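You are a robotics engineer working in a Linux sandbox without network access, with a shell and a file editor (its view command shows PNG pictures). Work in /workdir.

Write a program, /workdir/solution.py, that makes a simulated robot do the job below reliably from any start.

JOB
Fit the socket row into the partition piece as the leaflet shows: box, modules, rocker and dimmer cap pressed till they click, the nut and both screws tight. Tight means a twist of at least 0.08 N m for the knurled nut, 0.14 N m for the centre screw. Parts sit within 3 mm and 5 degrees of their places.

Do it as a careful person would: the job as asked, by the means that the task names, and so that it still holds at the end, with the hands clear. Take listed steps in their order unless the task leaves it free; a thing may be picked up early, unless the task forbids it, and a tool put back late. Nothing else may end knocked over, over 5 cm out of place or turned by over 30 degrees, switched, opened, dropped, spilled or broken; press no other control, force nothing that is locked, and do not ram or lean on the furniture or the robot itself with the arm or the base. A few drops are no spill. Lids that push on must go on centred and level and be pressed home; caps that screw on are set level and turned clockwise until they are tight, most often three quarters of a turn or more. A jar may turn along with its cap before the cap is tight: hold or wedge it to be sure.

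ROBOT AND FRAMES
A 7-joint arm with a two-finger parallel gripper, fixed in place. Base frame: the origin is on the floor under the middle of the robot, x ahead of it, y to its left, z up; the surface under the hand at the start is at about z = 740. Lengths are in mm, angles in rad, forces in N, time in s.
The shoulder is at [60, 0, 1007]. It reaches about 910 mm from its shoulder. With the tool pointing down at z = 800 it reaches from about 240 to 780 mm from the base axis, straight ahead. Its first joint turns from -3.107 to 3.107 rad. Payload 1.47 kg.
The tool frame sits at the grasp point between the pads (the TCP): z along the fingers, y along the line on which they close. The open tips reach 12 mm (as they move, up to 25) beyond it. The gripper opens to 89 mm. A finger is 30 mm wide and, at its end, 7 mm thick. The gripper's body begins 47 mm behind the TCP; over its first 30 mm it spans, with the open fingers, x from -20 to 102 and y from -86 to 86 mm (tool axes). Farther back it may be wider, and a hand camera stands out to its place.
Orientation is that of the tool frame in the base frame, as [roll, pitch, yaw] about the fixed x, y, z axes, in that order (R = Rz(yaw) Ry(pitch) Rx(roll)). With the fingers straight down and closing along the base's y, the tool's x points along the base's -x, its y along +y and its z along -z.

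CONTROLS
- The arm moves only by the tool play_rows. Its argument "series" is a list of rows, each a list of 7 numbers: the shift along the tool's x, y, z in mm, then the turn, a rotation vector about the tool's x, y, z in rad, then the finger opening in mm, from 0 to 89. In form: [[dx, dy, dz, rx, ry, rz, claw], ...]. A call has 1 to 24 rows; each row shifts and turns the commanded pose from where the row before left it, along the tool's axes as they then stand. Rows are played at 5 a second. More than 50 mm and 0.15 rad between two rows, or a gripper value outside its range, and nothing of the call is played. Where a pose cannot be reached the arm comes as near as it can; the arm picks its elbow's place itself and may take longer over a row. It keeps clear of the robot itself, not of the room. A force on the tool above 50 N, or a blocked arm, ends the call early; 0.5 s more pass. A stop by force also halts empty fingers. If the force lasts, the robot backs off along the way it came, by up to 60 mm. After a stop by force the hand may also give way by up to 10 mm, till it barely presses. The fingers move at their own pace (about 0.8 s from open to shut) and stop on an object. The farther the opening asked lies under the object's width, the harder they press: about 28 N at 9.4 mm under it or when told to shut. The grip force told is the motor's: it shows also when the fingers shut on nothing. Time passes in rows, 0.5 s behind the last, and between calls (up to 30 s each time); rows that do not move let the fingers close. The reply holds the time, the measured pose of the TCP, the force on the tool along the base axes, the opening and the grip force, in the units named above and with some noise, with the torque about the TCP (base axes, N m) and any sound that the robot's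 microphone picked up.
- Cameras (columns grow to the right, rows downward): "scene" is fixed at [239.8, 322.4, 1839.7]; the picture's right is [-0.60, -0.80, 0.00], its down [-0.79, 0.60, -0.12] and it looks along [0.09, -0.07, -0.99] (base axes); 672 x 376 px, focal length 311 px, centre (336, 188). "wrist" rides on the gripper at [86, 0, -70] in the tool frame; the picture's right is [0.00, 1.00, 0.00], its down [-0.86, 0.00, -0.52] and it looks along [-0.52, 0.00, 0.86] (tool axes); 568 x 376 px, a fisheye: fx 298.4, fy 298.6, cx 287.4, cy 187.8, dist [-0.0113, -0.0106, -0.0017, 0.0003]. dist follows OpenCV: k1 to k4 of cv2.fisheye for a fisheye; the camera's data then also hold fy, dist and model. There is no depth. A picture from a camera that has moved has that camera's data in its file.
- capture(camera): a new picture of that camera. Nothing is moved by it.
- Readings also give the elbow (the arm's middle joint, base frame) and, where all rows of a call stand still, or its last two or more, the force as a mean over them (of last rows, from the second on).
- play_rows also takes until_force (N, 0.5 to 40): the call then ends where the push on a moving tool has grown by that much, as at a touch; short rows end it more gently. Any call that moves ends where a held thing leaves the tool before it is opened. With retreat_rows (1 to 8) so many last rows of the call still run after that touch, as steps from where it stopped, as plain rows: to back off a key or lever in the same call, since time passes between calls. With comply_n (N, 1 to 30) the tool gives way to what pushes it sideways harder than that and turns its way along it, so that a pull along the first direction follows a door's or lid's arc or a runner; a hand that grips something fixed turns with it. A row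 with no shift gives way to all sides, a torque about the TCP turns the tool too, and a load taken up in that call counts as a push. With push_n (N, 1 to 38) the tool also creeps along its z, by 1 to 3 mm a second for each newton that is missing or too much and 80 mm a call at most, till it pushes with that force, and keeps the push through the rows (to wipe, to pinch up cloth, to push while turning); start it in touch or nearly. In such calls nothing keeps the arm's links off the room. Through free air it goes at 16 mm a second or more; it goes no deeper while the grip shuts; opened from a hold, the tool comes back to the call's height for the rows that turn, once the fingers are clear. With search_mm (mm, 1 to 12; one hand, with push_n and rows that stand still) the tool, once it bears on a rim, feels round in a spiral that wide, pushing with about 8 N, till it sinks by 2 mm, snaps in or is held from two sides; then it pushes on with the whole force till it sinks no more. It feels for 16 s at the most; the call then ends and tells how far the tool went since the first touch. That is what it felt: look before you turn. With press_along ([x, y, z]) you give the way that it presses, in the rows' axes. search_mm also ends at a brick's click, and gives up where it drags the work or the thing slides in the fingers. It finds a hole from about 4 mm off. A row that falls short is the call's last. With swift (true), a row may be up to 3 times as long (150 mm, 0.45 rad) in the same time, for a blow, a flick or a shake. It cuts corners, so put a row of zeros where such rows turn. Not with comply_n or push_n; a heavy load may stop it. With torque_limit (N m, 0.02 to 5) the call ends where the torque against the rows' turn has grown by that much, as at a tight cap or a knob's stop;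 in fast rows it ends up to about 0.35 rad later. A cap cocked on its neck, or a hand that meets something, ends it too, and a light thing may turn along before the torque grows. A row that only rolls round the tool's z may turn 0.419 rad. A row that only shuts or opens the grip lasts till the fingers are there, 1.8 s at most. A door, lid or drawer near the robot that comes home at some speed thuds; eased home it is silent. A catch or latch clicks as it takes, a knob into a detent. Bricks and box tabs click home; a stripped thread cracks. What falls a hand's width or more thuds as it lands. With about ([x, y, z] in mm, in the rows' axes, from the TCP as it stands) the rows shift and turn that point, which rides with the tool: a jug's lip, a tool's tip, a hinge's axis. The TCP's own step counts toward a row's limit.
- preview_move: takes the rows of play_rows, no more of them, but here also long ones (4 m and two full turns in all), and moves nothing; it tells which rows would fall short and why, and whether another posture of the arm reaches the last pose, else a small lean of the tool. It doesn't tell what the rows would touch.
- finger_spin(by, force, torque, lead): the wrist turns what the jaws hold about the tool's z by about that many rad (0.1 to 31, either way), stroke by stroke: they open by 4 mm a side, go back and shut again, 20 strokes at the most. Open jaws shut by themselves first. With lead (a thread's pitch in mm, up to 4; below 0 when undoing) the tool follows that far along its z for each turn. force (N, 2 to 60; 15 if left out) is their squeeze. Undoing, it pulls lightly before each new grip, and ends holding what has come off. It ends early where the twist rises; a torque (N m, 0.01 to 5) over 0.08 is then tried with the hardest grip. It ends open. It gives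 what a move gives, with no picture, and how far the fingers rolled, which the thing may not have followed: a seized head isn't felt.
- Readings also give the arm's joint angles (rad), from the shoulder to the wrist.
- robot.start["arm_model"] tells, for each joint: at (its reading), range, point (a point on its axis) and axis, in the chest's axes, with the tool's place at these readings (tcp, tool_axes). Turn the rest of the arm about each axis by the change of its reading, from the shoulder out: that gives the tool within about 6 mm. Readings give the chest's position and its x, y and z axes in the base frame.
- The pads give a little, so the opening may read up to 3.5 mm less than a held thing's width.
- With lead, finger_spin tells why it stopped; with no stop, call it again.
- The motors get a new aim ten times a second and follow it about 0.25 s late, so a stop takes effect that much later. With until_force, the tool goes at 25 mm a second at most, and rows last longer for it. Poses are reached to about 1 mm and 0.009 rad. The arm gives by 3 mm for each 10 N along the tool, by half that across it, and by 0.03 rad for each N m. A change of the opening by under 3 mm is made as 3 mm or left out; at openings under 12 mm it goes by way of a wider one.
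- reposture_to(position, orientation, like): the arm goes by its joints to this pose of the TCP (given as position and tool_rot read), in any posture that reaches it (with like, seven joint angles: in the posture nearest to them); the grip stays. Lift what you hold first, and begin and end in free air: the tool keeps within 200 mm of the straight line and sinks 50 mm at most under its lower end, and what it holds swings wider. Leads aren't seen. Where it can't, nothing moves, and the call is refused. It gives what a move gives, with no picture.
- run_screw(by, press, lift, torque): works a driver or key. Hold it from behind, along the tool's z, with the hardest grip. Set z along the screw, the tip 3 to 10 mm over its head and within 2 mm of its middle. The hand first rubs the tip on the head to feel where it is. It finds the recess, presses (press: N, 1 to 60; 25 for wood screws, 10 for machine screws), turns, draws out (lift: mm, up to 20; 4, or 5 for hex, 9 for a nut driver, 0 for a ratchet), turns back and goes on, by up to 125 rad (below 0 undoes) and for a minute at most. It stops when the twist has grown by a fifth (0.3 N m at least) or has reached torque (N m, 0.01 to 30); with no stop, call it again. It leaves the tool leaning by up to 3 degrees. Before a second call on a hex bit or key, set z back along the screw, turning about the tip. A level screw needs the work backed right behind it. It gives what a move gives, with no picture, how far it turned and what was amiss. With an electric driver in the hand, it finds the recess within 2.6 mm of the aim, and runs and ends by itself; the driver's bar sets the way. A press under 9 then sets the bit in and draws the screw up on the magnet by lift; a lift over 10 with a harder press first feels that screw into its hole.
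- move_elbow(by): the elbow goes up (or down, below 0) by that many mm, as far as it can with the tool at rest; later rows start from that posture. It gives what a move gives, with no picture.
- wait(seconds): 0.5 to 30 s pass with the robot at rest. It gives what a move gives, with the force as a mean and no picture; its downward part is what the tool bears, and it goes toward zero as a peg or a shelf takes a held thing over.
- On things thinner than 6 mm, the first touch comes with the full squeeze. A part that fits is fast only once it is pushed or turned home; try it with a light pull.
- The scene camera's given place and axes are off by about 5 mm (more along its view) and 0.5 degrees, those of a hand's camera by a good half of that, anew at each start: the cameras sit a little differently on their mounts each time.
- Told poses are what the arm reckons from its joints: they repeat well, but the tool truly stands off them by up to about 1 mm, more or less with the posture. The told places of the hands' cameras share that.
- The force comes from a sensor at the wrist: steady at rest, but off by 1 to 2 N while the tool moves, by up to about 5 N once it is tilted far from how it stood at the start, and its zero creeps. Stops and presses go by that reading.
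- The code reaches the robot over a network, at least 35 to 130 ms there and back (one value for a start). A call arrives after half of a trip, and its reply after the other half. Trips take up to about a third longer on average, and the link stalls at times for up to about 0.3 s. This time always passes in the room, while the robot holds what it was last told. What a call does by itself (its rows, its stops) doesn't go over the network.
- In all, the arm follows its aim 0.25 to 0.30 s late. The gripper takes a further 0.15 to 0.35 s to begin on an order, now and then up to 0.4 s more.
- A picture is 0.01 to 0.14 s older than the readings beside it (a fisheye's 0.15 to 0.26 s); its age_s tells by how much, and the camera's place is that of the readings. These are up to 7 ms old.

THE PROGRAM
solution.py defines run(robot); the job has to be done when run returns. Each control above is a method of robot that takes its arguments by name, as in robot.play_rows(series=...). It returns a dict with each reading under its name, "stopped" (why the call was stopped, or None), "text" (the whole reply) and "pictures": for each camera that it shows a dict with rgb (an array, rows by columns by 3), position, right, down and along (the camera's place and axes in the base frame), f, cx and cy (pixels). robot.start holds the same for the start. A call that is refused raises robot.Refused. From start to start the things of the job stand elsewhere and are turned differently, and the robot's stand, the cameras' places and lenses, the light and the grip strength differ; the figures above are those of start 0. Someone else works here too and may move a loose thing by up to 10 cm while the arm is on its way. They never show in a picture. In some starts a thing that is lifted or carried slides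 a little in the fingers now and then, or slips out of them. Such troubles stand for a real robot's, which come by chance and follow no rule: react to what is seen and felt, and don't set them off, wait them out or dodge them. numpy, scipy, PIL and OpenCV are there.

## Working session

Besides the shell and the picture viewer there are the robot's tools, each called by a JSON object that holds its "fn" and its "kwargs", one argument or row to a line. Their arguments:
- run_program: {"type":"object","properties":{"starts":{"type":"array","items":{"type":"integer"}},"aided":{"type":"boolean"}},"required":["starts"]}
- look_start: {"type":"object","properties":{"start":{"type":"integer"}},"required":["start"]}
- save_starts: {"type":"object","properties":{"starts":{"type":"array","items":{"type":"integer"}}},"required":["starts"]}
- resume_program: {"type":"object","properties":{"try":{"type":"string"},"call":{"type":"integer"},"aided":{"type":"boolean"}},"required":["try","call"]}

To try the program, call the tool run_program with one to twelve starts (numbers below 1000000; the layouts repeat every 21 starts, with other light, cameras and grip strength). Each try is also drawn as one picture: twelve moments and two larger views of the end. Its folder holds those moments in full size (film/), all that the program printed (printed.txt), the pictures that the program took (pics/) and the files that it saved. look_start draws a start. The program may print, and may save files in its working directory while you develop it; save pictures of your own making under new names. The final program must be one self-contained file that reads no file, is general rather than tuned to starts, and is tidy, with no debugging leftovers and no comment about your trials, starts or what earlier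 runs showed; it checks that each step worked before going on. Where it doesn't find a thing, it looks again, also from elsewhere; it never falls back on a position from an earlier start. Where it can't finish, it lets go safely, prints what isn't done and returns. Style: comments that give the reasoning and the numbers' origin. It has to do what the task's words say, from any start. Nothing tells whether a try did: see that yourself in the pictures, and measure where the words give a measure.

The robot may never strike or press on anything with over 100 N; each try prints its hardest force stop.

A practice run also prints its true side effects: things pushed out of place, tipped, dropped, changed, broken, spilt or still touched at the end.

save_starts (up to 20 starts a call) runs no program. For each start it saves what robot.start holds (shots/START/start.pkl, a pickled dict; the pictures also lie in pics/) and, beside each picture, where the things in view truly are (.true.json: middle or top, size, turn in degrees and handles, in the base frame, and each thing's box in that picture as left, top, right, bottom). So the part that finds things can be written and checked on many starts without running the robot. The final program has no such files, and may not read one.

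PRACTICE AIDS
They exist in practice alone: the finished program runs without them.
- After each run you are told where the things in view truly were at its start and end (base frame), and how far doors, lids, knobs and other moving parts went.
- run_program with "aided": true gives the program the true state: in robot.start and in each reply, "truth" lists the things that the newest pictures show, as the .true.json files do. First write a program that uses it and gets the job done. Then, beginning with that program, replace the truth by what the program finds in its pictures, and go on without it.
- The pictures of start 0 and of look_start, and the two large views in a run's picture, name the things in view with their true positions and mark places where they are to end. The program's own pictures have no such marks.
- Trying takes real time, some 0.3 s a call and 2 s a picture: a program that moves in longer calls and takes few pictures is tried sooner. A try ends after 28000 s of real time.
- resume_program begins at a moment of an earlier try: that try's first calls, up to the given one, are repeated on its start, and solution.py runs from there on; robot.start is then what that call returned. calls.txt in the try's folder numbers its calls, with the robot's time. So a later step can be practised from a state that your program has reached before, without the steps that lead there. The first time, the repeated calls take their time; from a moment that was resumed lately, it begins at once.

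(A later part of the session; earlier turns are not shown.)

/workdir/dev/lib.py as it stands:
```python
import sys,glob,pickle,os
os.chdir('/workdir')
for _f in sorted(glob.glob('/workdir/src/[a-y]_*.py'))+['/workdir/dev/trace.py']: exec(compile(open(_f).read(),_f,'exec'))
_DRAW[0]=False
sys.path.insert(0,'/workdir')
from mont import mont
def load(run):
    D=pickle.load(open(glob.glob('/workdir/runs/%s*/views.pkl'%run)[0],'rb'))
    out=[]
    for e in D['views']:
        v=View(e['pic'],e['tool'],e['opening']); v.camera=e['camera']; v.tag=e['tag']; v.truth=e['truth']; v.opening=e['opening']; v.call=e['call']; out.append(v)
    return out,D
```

```bash
cd /workdir && cat src/f_hand.py; cat dev/t7.py dev/t6.py dev/trace.py dev/aid.py dev/ed.py dev/lastv.py tr.sh build.sh
```

```text
# ---------------------------------------------------------------- planning grips

class Grip:
    """A way to hold a part: the camera's heading in the part's frame, the width between the
    pads, and how high over the part's foot the fingertips end. fits: it can be fitted so.
    Pads that come askew need more room, span, until they have turned the part square."""

    def __init__(self, heading, width, low, fits=True, x=0., tilt=0., span=None):
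        self.heading, self.width, self.low, self.fits, self.x, self.tilt = heading * DEG, width, low, fits, x, tilt * DEG
        self.span = span or width

    def tool(self, tilt=0., slide=0.):
        """The tool in the part's frame. A tilt about the closing line keeps the pads flat on
        the part and brings the wrist nearer; then the pads' low corner is set on the middle."""
        tilt += self.tilt
        ends = pose((slide + 22 * np.sin(tilt), 0, self.low + 15 * abs(np.sin(tilt))), (0, -tilt, 0))
        return flat(self.x, 0, 0, self.heading) @ ends @ DOWN @ pose((0, 0, -tip(self.width)))


def square(width, low, across_fits=True):
    return [Grip(heading + skew, width, low, not skew and (heading % 180 == 90 or across_fits),
                 span=width / np.cos(skew * DEG) + 30 * np.tan(abs(skew) * DEG))
            for heading in (0, 90, 180, 270) for skew in (0, -15, 15, -30, 30)]


def round_about(width, low):
    return [Grip(heading, width, low) for heading in range(0, 360, 15)]


GRIPS = {
    # The box hangs level from its middle divider; outside it the fingers would meet the board.
    "box": [Grip(heading, 2, 20) for heading in (90, 270)],
    # A module's block offers the pads only 5 mm, so it is rather carried by its plate. Across
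    # the row the fingers would land on the box's pins when they hold the block.
    **{name: [Grip(heading, 70, 13) for heading in (0, 180)] + square(BLOCK, PLATE + 1.5, False) for name in SHAPES if "module" in name},
    "frame": [Grip(heading, 81, 1.2) for heading in (0, 180)]
    + [Grip(heading, 24, 1.5, False) for heading in (90, 270)],
    "socket cover": square(COVER, 7), "data cover": square(COVER, 7), "rocker": square(COVER, 7),
    "dimmer cover": square(COVER, 5.5), "nut": round_about(21, 2.5), "cap": round_about(36, 8),
    # The head goes in the pads' corner, so that the shank stands clear of the fingers' side.
    # The tilt keeps the box on the hand's back off the frame when the screw is stood up.
    "screw": [Grip(0, HEAD, 0, x=13.5, tilt=-5)] + [Grip(heading, HEAD, 1, False, -3, span=HEAD + 8 * abs(np.sin(heading * DEG)))
                                           for heading in range(0, 360, 15)],
    # The driver often stands too far out for an upright hand. From the side the camera also sees its pad.
    "driver": [Grip(heading, 42, 172, tilt=tilt) for heading in (90, 270) for tilt in (-30, -35, -40)]}
GRIPS["dimmer module"] += [Grip(heading, BUSH, BLOCK_TOP + 1.5, False) for heading in (0, 90, 180, 270)]

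HOVER = 90.       # the tool looks from this far over a grip; the fingertips then clear the partition


class Planner(Bench):
    """Finds ways to get at a part. It moves nothing."""

    def reachable(self, T, *rises):
        q = self.chain.solve(T)
        return q is not None and all(self.chain.solve(raised(T, rise), q) is not None for rise in rises)

    def play_left(self, T, opening, width, solids):
        """The least gap round the hand while it comes down on a grip and shuts."""
        moving = np.concatenate([T @ pose((0, 0, tip(width) - tip(opening))) @ fingers(opening), T @ hand_body(opening)])
        return clearance(np.concatenate([raised(moving, rise) for rise in (0, 8, 20, 40, 65)]), solids, 6.)

    def on_bench(self, T):
        """What lies between things that stand on the bench is bench."""
        hull = cv2.convexHull(np.float32([P[:2, 3] for P in self.at.values()]))
        return cv2.pointPolygonTest(hull, tuple(T[:2, 3]), True) > -10

    def in_opening(self, name):
        shaft = self.at["partition"] @ block(SLOT[0], SLOT[1], 0, BOARD)[None]
        return clearance(self.at[name] @ shape_of(name).solids, shaft) < 0

    def grips(self, name, at):
        """The grips with room for the hand on a part that lies so, the cheapest first: grip,
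        tool in the part's frame, opening, and whether the part can be fitted from it."""
        solids, options = self.solids(name), []
        for grip, tilt, slide in product(GRIPS[kind_of(name)], np.array([0, 12, 24, 36, 48, -12, -24]) * DEG, (0, 8, -8)):
            fits = grip.fits and tilt == 0 and slide == 0
            cost = 10 * (not fits) + 10 * abs(tilt) + abs(slide) / 4 + 20 * (grip.span / grip.width - 1) + 5 * (grip.width == BLOCK)
            options.append((cost, len(options), grip, grip.tool(tilt, slide), fits, None))
        heapq.heapify(options)
        while options:
            cost, order, grip, tool, fits, opening = heapq.heappop(options)
            if opening:
                yield grip, tool, opening, fits
                continue
            # The play is shared between the part's side of the fingers and the other.
            T, openings = at @ tool, [min(89, grip.span + 2 * margin) for margin in (8, 5, 3)]
            gap, opening = max((min(self.play_left(T, opening, grip.width, solids), (opening - grip.span) / 2 - 1.5), opening)
                               for opening in openings)
            if gap > 0.5 and self.reachable(T, HOVER):
                heapq.heappush(options, (cost + 4 / gap + 0.1 * abs(self.chain.solve(T)[6]), order, grip, tool, fits, opening))

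    def way_out(self, name, grip, tool):
        """The tool's poses that take a part up to over the board, or None. A part that reaches
        under the board is first slid clear; one in the opening is turned square to it."""
        W, T, solids = self.at["partition"], raised(self.at[name], 2), self.solids(name)
        moving = np.concatenate([shape_of(name).solids, tool @ hand(grip.width)])
        board, (x, y) = W @ SHAPES["partition"].solids, (inv(W) @ T)[:2, 3]
        turn = wrap(yaw_of(inv(W) @ T), np.pi / 2) * (shape_of(name).turn != (0, 0) and name not in SCREWS)
        centred = [W @ flat(to, 0, 0, -turn) @ pose((-x, -y, 0)) @ inv(W) @ T
                   for to in (np.clip(x, -80, 80), x) if self.in_opening(name)]
        aside = [W @ pose((far * np.cos(a), far * np.sin(a), 0)) @ inv(W) @ T
                 for far in (4, 8, 14, 22, 35, 50, 70) for a in np.arange(8) * np.pi / 4]
        least = min(1, clearance(T @ moving, solids)) - 0.1

        def slides(ends):
            for end in ends:
                way = [between(T, end, share) for share in np.linspace(0, 1, 2 + int(norm((end - T)[:3, 3]) / 4))]
                if clearance(np.concatenate([P @ moving for P in way]), solids) > least and self.reachable(end @ tool, HOVER):
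                    yield way

        for wanted in (2.5, 0.3):
            for way in slides([T, *centred, *aside]):
                if clearance(np.concatenate([raised(way[-1], rise) @ moving for rise in range(0, 64, 8)]), board) > wanted:
                    return [P @ tool for P in way]
        for way in slides(centred):
            way += self.thread(way[-1], moving, solids)
            if way[-1][2, 3] > self.level + BOARD and self.reachable(way[-1] @ tool, 20):
                return [P @ tool for P in way]
        return None

    def thread(self, T, moving, solids):
        """A module's plate is wider than the opening, so it has to come out tipped about the
        row. Of the ways over a lattice of rise, side step and tip, the widest is taken."""
        axis = self.at["partition"] @ pose((0, 0, PLATE))
        queue, seen = [(-2., 0, 0, (0, 0, 0), [])], {(0, 0, 0)}
        while queue:
            tightness, _, _, here, way = heapq.heappop(queue)
            if here[0] * 3 > BOARD + 25:
                return way
            for step in ((1, 0, 0), (0, 1, 0), (0, -1, 0), (0, 0, 1), (0, 0, -1)):
                rise, side, tipped = there = tuple(np.add(here, step))
                if there not in seen and abs(side) <= 6 and abs(tipped) <= 10:
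                    seen.add(there)
                    P = axis @ pose((0, 1.5 * side, 3 * rise), (5 * tipped * DEG, 0, 0)) @ inv(axis) @ T
                    gap = min(clearance(P @ moving, solids, 2.), lowest(P @ moving) - self.level + 1)
                    if gap > 0.3:
                        heapq.heappush(queue, (max(tightness, -gap), -rise, len(way), there, way + [P]))
        return []

    def plan_grip(self, name):
        """The cheapest grip from which the part can be taken out, or None."""
        for (grip, tool, opening, fits), _ in zip(self.grips(name, self.at[name]), range(12)):
            if self.way_out(name, grip, tool):
                return grip, tool, opening, fits
        return None

    def plan_rake(self, name):
        """Where shut fingers come down behind a part that has no room round it, and by what
        they push it to where it has. They lean over the part so as to reach under the board;
        where even so they cannot get behind it, they come down on top and drag it."""
        T, solids, shut = self.at[name], self.solids(name), hand(0)
        own = T @ shape_of(name).solids
        least = min(1, clearance(own, solids)) - 0.1
        for short, length, heading in product((0, 4, 8, 12, 16), (45, 70, 100), range(0, 360, 30)):
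            ahead = flat(*T[:2, 3], self.level, yaw_of(self.at["partition"]) + heading * DEG)
            push = length * ahead[:3, 0]
            if clearance(np.concatenate([pose(push * share) @ own for share in np.linspace(0, 1, 6)]), solids) < least \
                    or not self.on_bench(pose(push) @ T):
                continue
            best, widest = None, 1.
            for lean, side in product((0, 12, 24, 30, 35, 40), (90, -90)):
                tool = ahead @ pose(turn=(0, lean * DEG, 0)) @ flat(0, 0, 0, side * DEG) @ DOWN @ pose((0, 0, -tip(0)))
                tool = raised(tool, self.level + 1.5 - lowest(tool @ shut))
                while clearance(tool @ shut, own, 3.) < 2:
                    tool = pose(-ahead[:3, 0]) @ tool
                tool = pose(short * ahead[:3, 0]) @ tool
                stroke = [tool @ pose((0, 0, -back)) for back in range(0, 120, 10)] + [pose(push * share) @ tool for share in (0.5, 1)]
                gap = clearance(np.concatenate([P @ shut for P in stroke]), solids, 4.)
                if gap > widest and all(self.reachable(P) for P in (tool, *stroke[-3:])):
                    best, widest = tool, gap
            if best is not None and next(self.grips(name, pose(0.8 * push) @ T), None):
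                return best, push
        raise Trouble(f"there is no room to grip the {name}")

    def free_spot(self):
        """The tool's pose for setting the held part down where it is easy to grip again."""
        name, solids, shape = self.held, self.solids(), shape_of(self.held)
        places = [self.at["partition"] @ pose((x, y, 0)) for x in range(-360, 361, 20) for y in range(-170, 171, 20)
                  if abs(x) > 170 or abs(y) > 75]
        places = sorted(filter(self.on_bench, places), key=lambda place: abs(self.chain.polar(place)[0] - 420))
        for wanted, place, yaw in product((25, 14, 6), places, range(0, 360, 45)):
            spot = place @ flat(0, 0, 0, yaw * DEG)
            T = spot @ inv(self.in_hand)
            if clearance(spot @ shape.solids, solids) < wanted or not self.reachable(T, HOVER):
                continue
            after = [(spot @ grip.tool(), grip.width) for grip in GRIPS[kind_of(name)] if grip.fits]
            if abs(self.chain.solve(T)[6]) < 2 and self.play_left(T, self.arm.width + 16, self.arm.width, solids) > 5 \
                    and any(self.reachable(G, HOVER) and self.play_left(G, min(89, width + 16), width, solids) > 5
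                            for G, width in after):
                return T
        raise Trouble(f"there is no free place for the {name}")
def go(b,first=None,last=None):
    steps=b.steps()
    if first: steps=steps[[s[0] for s in steps].index(first)+1:]
    for what,step,*a in steps:
        t=b.attempt(step,*a)
        if t: print('FAILED',what,t); return
        save(b,what)
        if what==last: return
    print('ALL DONE')
def run(robot):
  try: go(Job(robot))
  finally: dump()
def run(robot):
  try:
    b=restore(Job,robot,'033_start31','nut')
    b.fit_part('cap'); save(b,'cap')
  finally: dump()
import pickle as _pk, re as _re, os as _os
np.set_printoptions(precision=2, suppress=True, linewidth=200)
_LOG = open('trace.txt', 'w') if _os.path.basename(_os.getcwd()) not in ('dev', 'workdir', 'src') else open(_os.devnull, 'w')
_N = [0]
_VIEWS = []
_DRAW = [True]
def say(*a):
    print(*a, file=_LOG, flush=True)
def _short(t):
    t=t.replace('the force on the tool changed by as much as was asked; the commanded pose now lies on the row\'s line, as far along as the tool got','FORCE')
    return _re.sub(r'mean force: \[.*?\]','',t)[:400]
def trace(arm, control, arguments):
    _N[0] += 1
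    r = arm.reply
    extra = [l for l in r['text'].split('\n') if not _re.match(r'(time_s|position|tool_rot|contact_force|moment|width|grasp_force|joint|elbow|chest)', l)]
    opt = {k: v for k, v in arguments.items() if k not in ('series','position','like','orientation')}
    say('  #%d' % _N[0], control if control != 'play_rows' else 'rows%d' % len(arguments['series']), opt or '', 't', r['time_s'], r['position'], 'F', r['contact_force'], 'w', r['width'], r['grasp_force'], 'j3 %.2f' % r['joint angles'][2], _short(' | '.join(extra)))
_FITS = [0]
def trace_fit(fit, shape, views, seen):
    if not _DRAW[0] or len(views) > 1 or __import__("sys")._getframe(2).f_code.co_name=="check_round": return
    _FITS[0] += 1
    v = views[0]; shown, pixels, normal, found = seen[0]
    im = cv2.resize(v.data['rgb'][..., ::-1], None, fx=2, fy=2, interpolation=cv2.INTER_CUBIC)
    P = v.project(apply(fit.pose, shape.edges[shown, :3]))
    for q, p, n, f in zip(P, pixels, normal, found):
        ok = f and abs((q - p) @ n) < 0.8
        cv2.circle(im, tuple(int(k) for k in (q + .5) * 2), 1, (0, 255, 0) if ok else (255, 0, 255), -1)
    name = [k for k, s in SHAPES.items() if s is shape]
    cv2.imwrite('fit%03d_%s.jpg' % (_FITS[0], name[0].replace(' ', '_') if name else 'x'), im)
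    say('   fit', _FITS[0], name, fit.pose[:3, 3], turn_of(fit.pose) / DEG, 'share %.2f n %d miss %.2f' % (fit.share, fit.count, fit.miss))
def keep(view, tag, truth=None):
    _N[0] += 1
    _VIEWS.append(dict(pic=view.data, tool=view.tool, opening=getattr(view, 'opening', 0), camera=view.camera, tag=tag, call=_N[0], truth=truth))
    say('  #%d' % _N[0], 'capture', len(_VIEWS) - 1, tag)
def dump(**more):
    _pk.dump(dict(views=_VIEWS, **more), open('views.pkl', 'wb'))
NAMES={'cavity box':'box','four-way frame':'frame','switch rocker':'rocker','knurled nut':'nut','dimmer cap':'cap','electric cross screwdriver':'driver','socket row leaflet':'leaflet','tool block':'tool block'}
def aided_world(b):
    import sys,pickle,glob
    T0={t['name']:t['centre'] for t in b.robot.start['truth']}
    def miss(i):
        L={t['name']:t['centre'] for t in pickle.load(open('/workdir/dev/truth.pkl','rb'))[i]}
        return np.median([norm(np.array(L[n])-T0[n]) for n in T0 if n in L])
    layout=min(range(20),key=miss); say('layout',layout)
    f=[x for x in glob.glob('/workdir/runs/0*_start%d/log.pkl'%layout) if x.split('/')[3][:3] in('009','010','011')][0]
    L=pickle.load(open(f,'rb')); x=pickle.load(open('/workdir/dev/part.pkl','rb'))[layout]
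    b.at['partition']=flat(x[0],x[1],740,x[3]/100); S=[]
    for e in L['log']:
        for t in e['truth']:
            n=NAMES.get(t['name'],t['name'])
            if n=='centre screw':
                if not any(np.allclose(t['centre'],u['centre'],atol=3) for u in S): S.append(t)
            elif n in SHAPES:
                b.at[n]=flat(*t['centre'][:2],740,t['yaw']*DEG)
                if n=='leaflet': b.at[n]=b.at[n]@pose((0,-96,0))
    for n in('driver','tool block'): b.at[n]=b.at['partition']@pose((-440,100,0))
    for i,t in enumerate(S): b.at['screw %d'%(i+1)]=flat(*t['centre'][:2],740,t['yaw']*DEG+np.pi)@pose((4.5,0,0))
def save(b,tag):
    d={k:v for k,v in b.__dict__.items() if k not in('robot','arm','chain')}
    _pk.dump((d,b.chain.__dict__,b.arm.aim,b.arm.opening,_N[0]),open('state_%s.pkl'%tag.replace(' ','_'),'wb')); say('== saved',tag,'at call',_N[0])
def restore(cls,robot,run,tag):
    import glob
    d,ch,aim,opening,n=_pk.load(open(glob.glob('/workdir/runs/%s*/state_%s.pkl'%(run,tag.replace(' ','_')))[0],'rb'))
    b=cls.__new__(cls); b.__dict__.update(d); b.robot=robot; b.chain=Chain.__new__(Chain); b.chain.__dict__.update(ch)
    a=b.arm=Arm.__new__(Arm); a.robot,a.chain,a.reply,a.heard,a.aim,a.opening,a.slipped=robot,b.chain,robot.start,'',aim,opening,False; _N[0]=n
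    return b
def sub(f,a,b):
    f='/workdir/src/'+f if '/' not in f else f
    s=open(f).read(); assert s.count(a)==1,(f,a[:60],s.count(a)); open(f,'w').write(s.replace(a,b))
def between_(f,a,b,new):
    """replace from the start of a up to (not including) b; b None = end of file"""
    f='/workdir/src/'+f if '/' not in f else f
    s=open(f).read(); assert s.count(a)==1,(f,a,s.count(a)); i=s.index(a); j=s.index(b,i+1) if b else len(s); open(f,'w').write(s[:i]+new+s[j:])
from lib import *
# lastv.py out run:index ...   montage of saved views
ims=[];lab=[]
for a in sys.argv[1:]:
    run,idx=a.split(':'); V,D=load(run)
    for i in idx.split(','): ims.append(V[int(i)].data['rgb'][...,::-1].copy()); lab.append(run+':'+i)
mont(ims,2 if len(ims)<=4 else 3,'v/a.png',1.0,lab)
#!/bin/bash
cut -c1-${2:-170} /workdir/runs/$1*/trace.txt | grep -E '^[^ ]|heard|stopped in row [0-9]+: [^Fi]|finger_spin' | sed 's/j3 [-0-9.]*//'
#!/bin/bash
# build.sh main.py : development build with tracing
cd /workdir; cat src/[a-y]_*.py dev/trace.py dev/aid.py "$@" > solution.py
```

```bash
cd /workdir; ls runs/044_start23; for s in 23 30 32 33 36 39; do echo "== $s"; cat runs/044_start$s/printed.txt | head -20; tail -1 runs/044_start$s/calls.txt; done
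```

```text
calls.txt
film
film.png
fit001_partition.jpg
fit002_nut.jpg
fit003_nut.jpg
fit004_nut.jpg
fit005_nut.jpg
fit006_nut.jpg
fit007_nut.jpg
fit008_box.jpg
fit009_box.jpg
fit010_box.jpg
fit011_partition.jpg
fit012_box.jpg
fit013_box.jpg
fit014_box.jpg
fit015_box.jpg
fit016_box.jpg
fit017_box.jpg
fit018_partition.jpg
fit019_box.jpg
fit020_box.jpg
fit021_power_module.jpg
fit022_power_module.jpg
fit023_power_module.jpg
fit024_partition.jpg
fit025_power_module.jpg
fit026_data_module.jpg
fit027_data_module.jpg
fit028_data_module.jpg
fit029_data_module.jpg
fit030_data_module.jpg
fit031_data_module.jpg
fit032_partition.jpg
fit033_data_module.jpg
fit034_switch_module.jpg
fit035_switch_module.jpg
fit036_switch_module.jpg
fit037_switch_module.jpg
fit038_switch_module.jpg
fit039_partition.jpg
fit040_switch_module.jpg
fit041_dimmer_module.jpg
fit042_dimmer_module.jpg
fit043_dimmer_module.jpg
fit044_partition.jpg
fit045_dimmer_module.jpg
fit046_dimmer_module.jpg
fit047_dimmer_module.jpg
fit048_dimmer_module.jpg
fit049_dimmer_module.jpg
fit050_dimmer_module.jpg
fit051_dimmer_module.jpg
fit052_dimmer_module.jpg
fit053_dimmer_module.jpg
fit054_dimmer_module.jpg
fit055_dimmer_module.jpg
fit056_partition.jpg
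fit057_dimmer_module.jpg
fit058_dimmer_module.jpg
fit059_dimmer_module.jpg
fit060_dimmer_module.jpg
fit061_dimmer_module.jpg
fit062_dimmer_module.jpg
fit063_frame.jpg
fit064_frame.jpg
pics
printed.txt
solution.py
state_clearing_the_opening.pkl
state_finding_the_parts.pkl
state_the_box.pkl
state_the_data_module.pkl
state_the_dimmer_module.pkl
state_the_power_module.pkl
state_the_switch_module.pkl
state_trouble253.pkl
state_trouble385.pkl
state_trouble459.pkl
state_trouble533.pkl
state_trouble607.pkl
trace.txt
views.pkl
== 23
TROUBLE a thing slipped out of the fingers
TROUBLE the frame is not found
TROUBLE the frame is not found
TROUBLE the frame is not found
TROUBLE the frame is not found
FAILED the frame the frame is not found
608 826.5 s play_rows
== 30
TROUBLE the first screw could not be picked up
TROUBLE the first screw could not be picked up
TROUBLE a part lies under the opening
TROUBLE the first screw could not be picked up
TROUBLE the first screw could not be picked up
TROUBLE a part lies under the opening
TROUBLE the first screw could not be picked up
TROUBLE the first screw could not be picked up
TROUBLE a part lies under the opening
TROUBLE the first screw could not be picked up
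TROUBLE the first screw could not be picked up
TROUBLE a part lies under the opening
FAILED clearing the opening a part lies under the opening
2016 2099.4 s play_rows
== 32
TROUBLE reposture_to was refused: it found no way there; nothing moved
ALL DONE
575 1140.5 s capture
== 33
TROUBLE the switch module does not click
TROUBLE a thing slipped out of the fingers
ALL DONE
632 1213.5 s capture
== 36
TROUBLE a thing slipped out of the fingers
TROUBLE a thing slipped out of the fingers
TROUBLE the dimmer module is not found
TROUBLE the dimmer module is not found
FAILED the dimmer module the dimmer module is not found
400 568.2 s play_rows
== 39
TROUBLE a thing slipped out of the fingers
TROUBLE a thing slipped out of the fingers
ALL DONE
667 1249.1 s capture
```

```bash
cd /workdir && grep -n "TROUBLE" runs/044_start23/trace.txt | head; sed -n '/#240 /,/#256 /p' runs/044_start23/trace.txt | cut -c1-220; grep "^at " runs/044_start23/trace.txt
```

```text
391:TROUBLE a thing slipped out of the fingers
558:TROUBLE the frame is not found
636:TROUBLE the frame is not found
714:TROUBLE the frame is not found
792:TROUBLE the frame is not found
  #240 rows1  t 409.5 [329.2, -223.2, 862.2] F [-0.2, -0.2, -0.7] w 69.6 27.2 j3 -0.03 
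  #241 capture 45 dimmer module
   fit 42 ['dimmer module'] [ 328.96 -222.97  829.6 ] [-0.08  0.17 83.22] share 0.81 n 116 miss 0.20
in hand [-0.2   0.25 32.6 ] [  -0.26   -0.04 -179.59]
  #242 reposture_to  t 411.7 [494.0, -118.1, 885.6] F [-0.2, -0.4, -0.4] w 69.6 27.7 j3 0.18 
  #243 rows1  t 413.3 [495.0, -117.0, 886.5] F [-0.2, -0.3, -0.2] w 69.6 28.0 j3 0.18 
  #244 capture 46 dimmer module
   fit 43 ['dimmer module'] [ 494.65 -116.71  853.82] [ 0.08  0.22 89.75] share 0.81 n 117 miss 0.20
in hand [-0.23  0.23 32.68] [  -0.31    0.02 -179.53]
   fit 44 ['partition'] [495.4   -9.68 740.37] [  0.03   0.03 -90.16] share 0.99 n 77 miss 0.20
  #245 rows1 {'until_force': 8} t 415.4 [495.2, -116.7, 851.0] F [-0.4, -0.2, -0.3] w 69.6 27.6 j3 0.18 
  #246 rows11 {'until_force': 5} t 418.3 [495.4, -116.8, 823.6] F [-0.1, -0.2, -0.2] w 69.6 27.9 j3 0.17 
landed 12.5211189613104 [106.2    0.2   50.52]
  #247 rows3  t 419.9 [495.5, -116.8, 823.6] F [-0.4, -0.3, 0.4] w 76.8 0.1 j3 0.17 
  #248 rows5  t 421.5 [495.2, -116.7, 867.8] F [-0.3, 0.0, 0.3] w 76.8 0.0 j3 0.17 
  #249 rows3  t 423.5 [495.3, -116.6, 867.6] F [-0.2, 0.0, 0.3] w 20.4 0.0 j3 0.17 
  #250 rows17 {'until_force': 5} t 427.2 [495.1, -117.3, 842.7] F [-0.8, -0.1, 1.6] w 20.0 0.0 j3 0.17 stopped in row 16: FORCE
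  #251 rows3  t 428.4 [495.6, -117.3, 842.4] F [-2.8, -0.1, 9.6] w 20.4 0.5 j3 0.17 
  #252 rows3  t 430.5 [497.0, -117.3, 842.5] F [-3.1, 0.4, 16.4] w 21.6 0.1 j3 0.17 
  #253 rows3  t 431.7 [496.6, -117.1, 841.6] F [-1.7, -0.2, 2.3] w 20.0 0.7 j3 0.16 heard: snap | stopped in row 1: the held thing left the tool; the commanded pose is now the measured one
TROUBLE a thing slipped out of the fingers
== saved trouble253 at call 253
  #254 rows6  t 433.5 [496.6, -116.8, 921.2] F [-0.3, -0.3, 0.2] w 19.6 0.1 j3 0.16 
grip dimmer module heading 270.0 lean 0.0 opening 62.0 True
  #255 rows3  t 435.6 [496.7, -117.0, 921.2] F [-0.4, -0.1, 0.3] w 88.4 0.0 j3 0.16 
  #256 reposture_to  t 438.2 [494.6, -116.9, 922.7] F [-0.4, -0.1, 0.2] w 88.4 0.0 j3 0.13 
at partition [0. 0. 0.] 0
at leaflet [ 30.49 230.4    1.62] -7
at tool block [-441.06   98.59   -0.37] -180
at driver [-441.06   98.59   -0.37] -180
at box [  -6.46 -152.47    0.34] 177
at frame [-246.59  -59.48    0.12] 90
at dimmer module [ 212.84 -163.92   -0.46] 174
at data module [ 365.45 -183.31   -0.77] 51
at power module [252.17 -57.69  -0.1 ] 11
at switch module [366.45 -61.59  -0.22] 49
at socket cover [-353.51 -162.76   -1.18] 24
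at data cover [-159.72  148.72   -1.24] -2
at dimmer cover [-355.52  170.13   -0.46] 17
at rocker [-17.66 140.2   -0.78] 108
at cap [281.   134.09  -0.19] 0
at nut [100.86   5.38  -0.2 ] 0
at hand driver [-439.56  -80.87   -0.52] 87
at strip [299.5   69.4   -0.34] 0
at first screw [179.59 161.81   0.  ] 134
at second screw [ 284.09 -180.8     0.  ] 35
```

View /workdir/runs/044_start23/film.png

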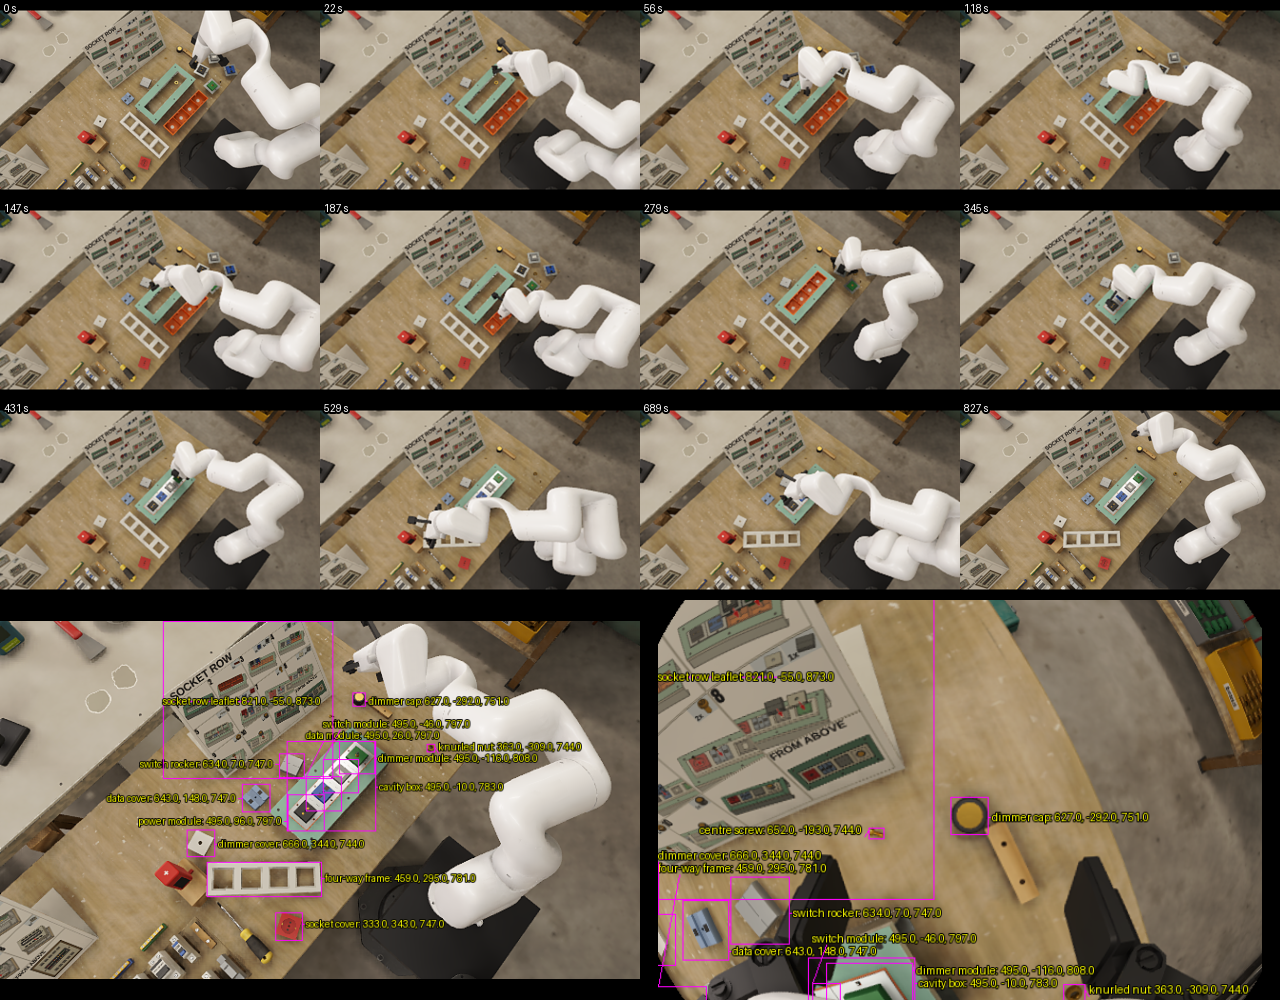

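```bash
cd /workdir && sed -n '/saved the dimmer module/,/#305 /p' runs/044_start23/trace.txt | cut -c1-220
```

```text
== saved the dimmer module at call 282
grip frame heading 90.0 lean 0.0 opening 40 False
  #283 rows3  t 471.9 [495.8, -116.6, 921.1] F [-0.3, -0.1, 0.4] w 88.8 0.1 j3 0.10 
  #284 reposture_to  t 473.8 [436.3, 236.8, 857.3] F [-0.2, -0.1, 0.8] w 88.8 0.1 j3 0.05 
  #285 rows1  t 474.6 [436.4, 236.7, 857.2] F [-0.3, -0.3, 0.5] w 88.8 0.1 j3 0.06 
  #286 capture 52 None
   fit 63 ['frame'] [436.76 235.34 739.86] [ 0.09 -0.07 -0.14] share 0.96 n 477 miss 0.17
  #287 rows3  t 476.8 [436.4, 236.7, 857.3] F [-0.3, -0.5, 0.4] w 39.6 0.0 j3 0.06 
  #288 rows1  t 477.6 [436.6, 235.4, 842.3] F [-0.4, -0.2, 0.4] w 39.6 0.0 j3 0.06 
  #289 rows13 {'until_force': 6} t 481.2 [436.5, 235.7, 766.9] F [-0.2, 0.1, 0.4] w 39.6 0.0 j3 0.06 
  #290 rows3  t 483.0 [436.3, 235.6, 766.6] F [-0.1, -0.2, 0.3] w 23.6 28.1 j3 0.06 
  #291 rows4  t 484.5 [436.7, 235.6, 857.4] F [-0.3, -0.3, -0.3] w 23.6 27.6 j3 0.07 
  #292 reposture_to  t 486.2 [406.1, 250.4, 857.0] F [-0.2, -0.2, -0.3] w 23.6 28.0 j3 0.13 
  #293 rows2 {'until_force': 8} t 489.9 [406.5, 250.6, 781.9] F [-1.9, -0.8, 6.5] w 23.2 27.5 j3 0.04 
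  #294 rows8 {'until_force': 3} t 490.9 [406.3, 250.3, 781.9] F [-0.2, -0.1, 0.8] w 23.2 28.1 j3 0.04 stopped in row 2: FORCE
  #295 rows3  t 492.4 [406.1, 250.1, 781.8] F [-0.5, -0.4, 0.6] w 36.0 0.1 j3 0.04 
  #296 rows3  t 493.6 [405.6, 250.0, 872.5] F [-0.3, -0.3, 0.4] w 36.0 0.0 j3 0.05 
grip frame heading 0.0 lean 0.0 opening 89 True
  #297 rows3  t 495.7 [405.7, 250.0, 872.1] F [-0.4, -0.3, 0.5] w 88.8 0.1 j3 0.05 
  #298 reposture_to  t 498.3 [406.9, 250.4, 847.7] F [-0.5, -0.4, 0.6] w 88.8 0.1 j3 0.05 
  #299 rows1  t 499.1 [406.6, 250.4, 847.7] F [-0.3, -0.2, 0.6] w 88.8 0.0 j3 0.05 
  #300 capture 53 None
   fit 64 ['frame'] [407.84 247.57 740.55] [-0.01  0.01 46.55] share 0.21 n 377 miss 0.42
  #301 rows3  t 500.5 [406.6, 250.4, 847.7] F [-0.4, -0.2, 0.5] w 88.8 0.1 j3 0.05 
  #302 reposture_to  t 502.1 [312.0, 292.3, 967.4] F [-0.2, -0.5, 0.2] w 88.8 0.1 j3 0.01 
  #303 rows1  t 502.9 [312.4, 292.3, 967.3] F [-0.1, -0.4, 0.0] w 88.8 0.1 j3 0.00 
  #304 capture 54 None
  #305 reposture_to  t 504.4 [378.3, 207.4, 986.4] F [-0.3, -0.1, 0.3] w 88.8 0.0 j3 -0.01 
```

```bash
cd /workdir/dev && python3 lastv.py 044_start23:52,53,54,55,56,57 && ls ../runs/044_start23/film
```

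```text
00_0s.png
01_22s.png
02_56s.png
03_118s.png
04_147s.png
05_187s.png
06_279s.png
07_345s.png
08_431s.png
09_529s.png
10_689s.png
11_827s.png
```

View /workdir/v/a.png

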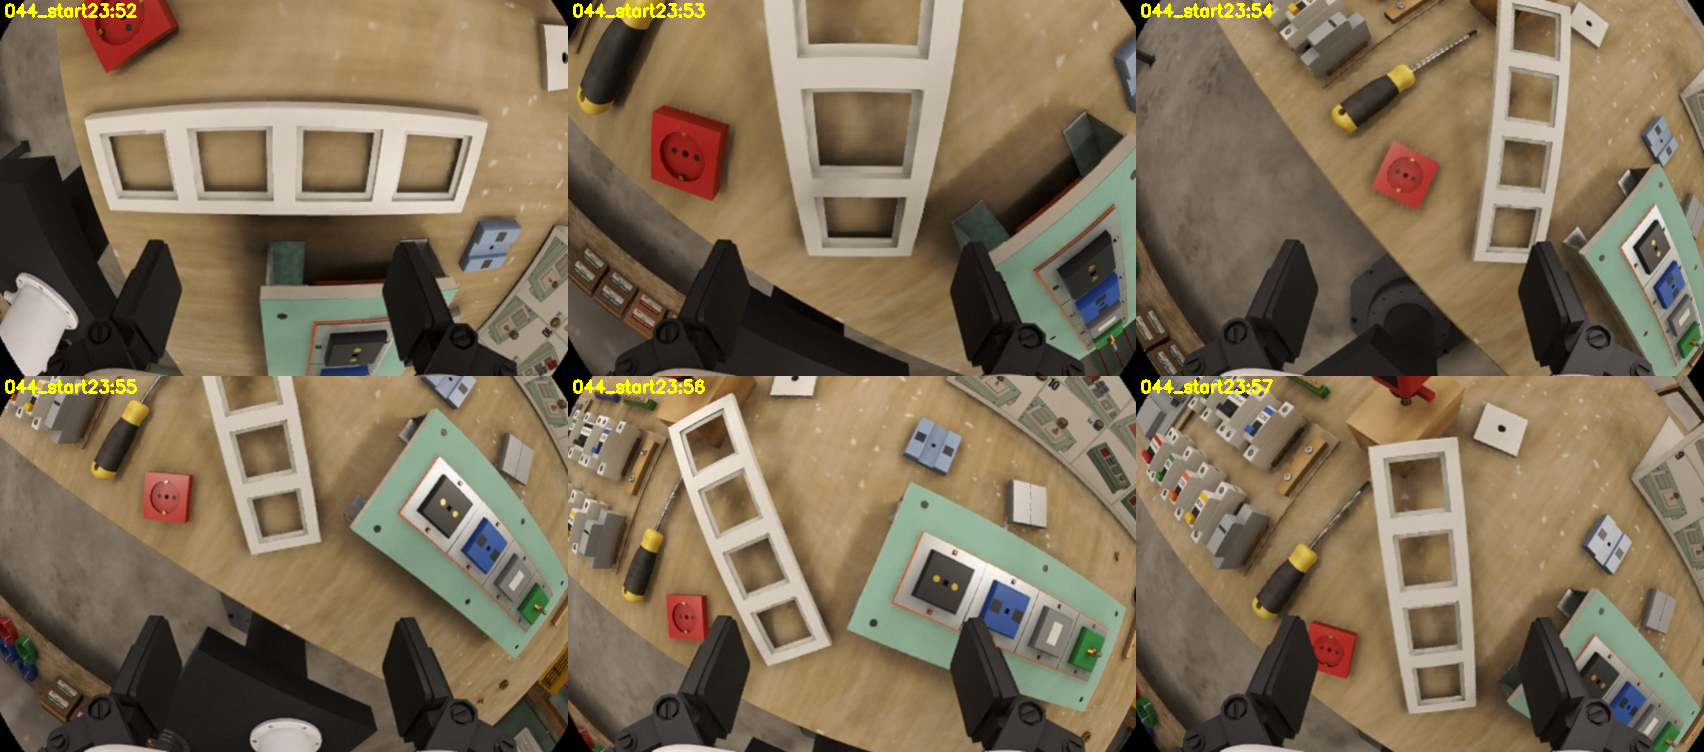

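```bash
cd /workdir && cat dev/holds.py; python3 dev/holds.py 044 | cut -c1-200; grep -c "moved?" runs/04*/trace.txt runs/037*/trace.txt; grep -n "left the tool" runs/044*/trace.txt | cut -c1-200
```

```text
import sys,re,glob,numpy as np
for f in sorted(glob.glob('/workdir/runs/%s*/trace.txt'%sys.argv[1])):
    out=[];cur=None
    for l in open(f):
        if l.startswith('grip '):
            cur=[l[5:l.index(' heading')],[], '' if 'True' in l else '~'];out.append(cur)
        elif l.startswith('in hand') and cur:
            cur[1].append([float(x) for x in re.findall(r'-?\d+\.?\d*',l)])
        elif 'TROUBLE a thing slipped' in l and cur: cur[2]+='!SLIP'
    s=[]
    for n,v,t in out:
        if v:
            v=np.array(v); d=v-v[0]; k=np.abs(d[:,:3]).max(1).argmax()
            if np.abs(d[k,:3]).max()>1.3: t+=' moved%s'%d[k].round(1).tolist()
            t+=' z%.0f'%v[0,2]
        s.append(''.join(w[:3] for w in n.split())+t)
    print(f.split('/')[3],' | '.join(s))
044_start23 nut z27 | box z44 | powmod z33 | datmod z42 | swimod z40 | dimmod!SLIP z33 | dimmod z54 | fra~ | fra
044_start30 cap z33 | firscr~ | firscr~ | firscr~ | firscr~ | firscr~ | firscr~ | firscr~ | firscr~ | firscr~ | firscr~ | firscr~ | firscr~ | firscr~ | firscr~ | firscr~ | firscr~ | firscr~ | firscr~ 
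044_start32 dimmod~ | dimmod z32 | box moved[-0.6, -0.0, -1.9, 2.0, -2.2, 0.5] z45 | powmod z32 | datmod z32 | swimod z53 | dimmod z32 | fra~ | fra z18 | soccov z29 | datcov z29 | firscr | secscr~ | s
044_start33 nut z28 | box z44 | powmod z32 | datmod z32 | swimod moved[4.2, 0.1, 1.4, -0.0, 1.8, -0.1] z33 | swimod z52 | dimmod z32 | fra~ | fra z17 | soccov!SLIP | soccov z29 | datcov z29 | firscr~ 
044_start36 box z44 | powmod z32 | datmod z32 | swimod~ | swimod z32 | dimmod!SLIP z32 | dimmod!SLIP z55
044_start39 firscr~ | box moved[0.2, -0.0, 3.5, -0.9, -0.8, 0.0] z44 | powmod z53 | datmod~ | datmod z32 | swimod!SLIP z32 | swimod z53 | dimmod!SLIP z32 | dimmod z54 | fra~ | fra z18 | soccov z30 | d
runs/040_start22/trace.txt:0
runs/041_start22/trace.txt:0
runs/042_start22/trace.txt:0
runs/043_start22/trace.txt:0
runs/044_start23/trace.txt:0
runs/044_start30/trace.txt:0
runs/044_start32/trace.txt:0
runs/044_start33/trace.txt:0
runs/044_start36/trace.txt:0
runs/044_start39/trace.txt:0
runs/037_start22/trace.txt:0
runs/037_start23/trace.txt:0
runs/037_start27/trace.txt:0
runs/037_start30/trace.txt:0
runs/037_start32/trace.txt:0
runs/037_start33/trace.txt:0
runs/037_start36/trace.txt:0
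runs/037_start39/trace.txt:0
runs/044_start23/trace.txt:390:  #253 rows3  t 431.7 [496.6, -117.1, 841.6] F [-1.7, -0.2, 2.3] w 20.0 0.7 j3 0.16 heard: snap | stopped in row 1: the held thing left the tool; the commanded pose is n
runs/044_start33/trace.txt:507:  #330 rows1  t 559.8 [90.1, 476.7, 859.2] F [-0.3, 0.4, 0.0] w 44.0 0.0 j3 0.09  | stops so far: 1, the hardest at 53 N | stopped in row 1: the held thing left the tool
runs/044_start36/trace.txt:357:  #222 rows3  t 375.2 [610.0, 232.2, 841.4] F [-0.2, -0.5, 1.8] w 20.0 0.3 j3 -0.04 heard: snap | stopped in row 3: the held thing left the tool; the commanded pose is n
runs/044_start36/trace.txt:392:  #239 rows19 {'until_force': 5} t 403.6 [610.2, 232.3, 842.9] F [0.8, 0.3, -1.1] w 9.6 27.6 j3 0.01 stopped in row 14: the held thing left the tool; the commanded pose 
runs/044_start39/trace.txt:357:  #222 rows4  t 380.6 [318.5, -383.6, 841.2] F [-0.2, 0.2, 0.6] w 20.5 0.0 j3 -0.05 stopped in row 3: the held thing left the tool; the commanded pose is now the measure
runs/044_start39/trace.txt:438:  #274 rows3  t 455.4 [269.3, -433.6, 841.2] F [-0.3, 0.3, 1.1] w 20.0 0.1 j3 -0.06 stopped in row 1: the held thing left the tool; the commanded pose is now the measure
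```

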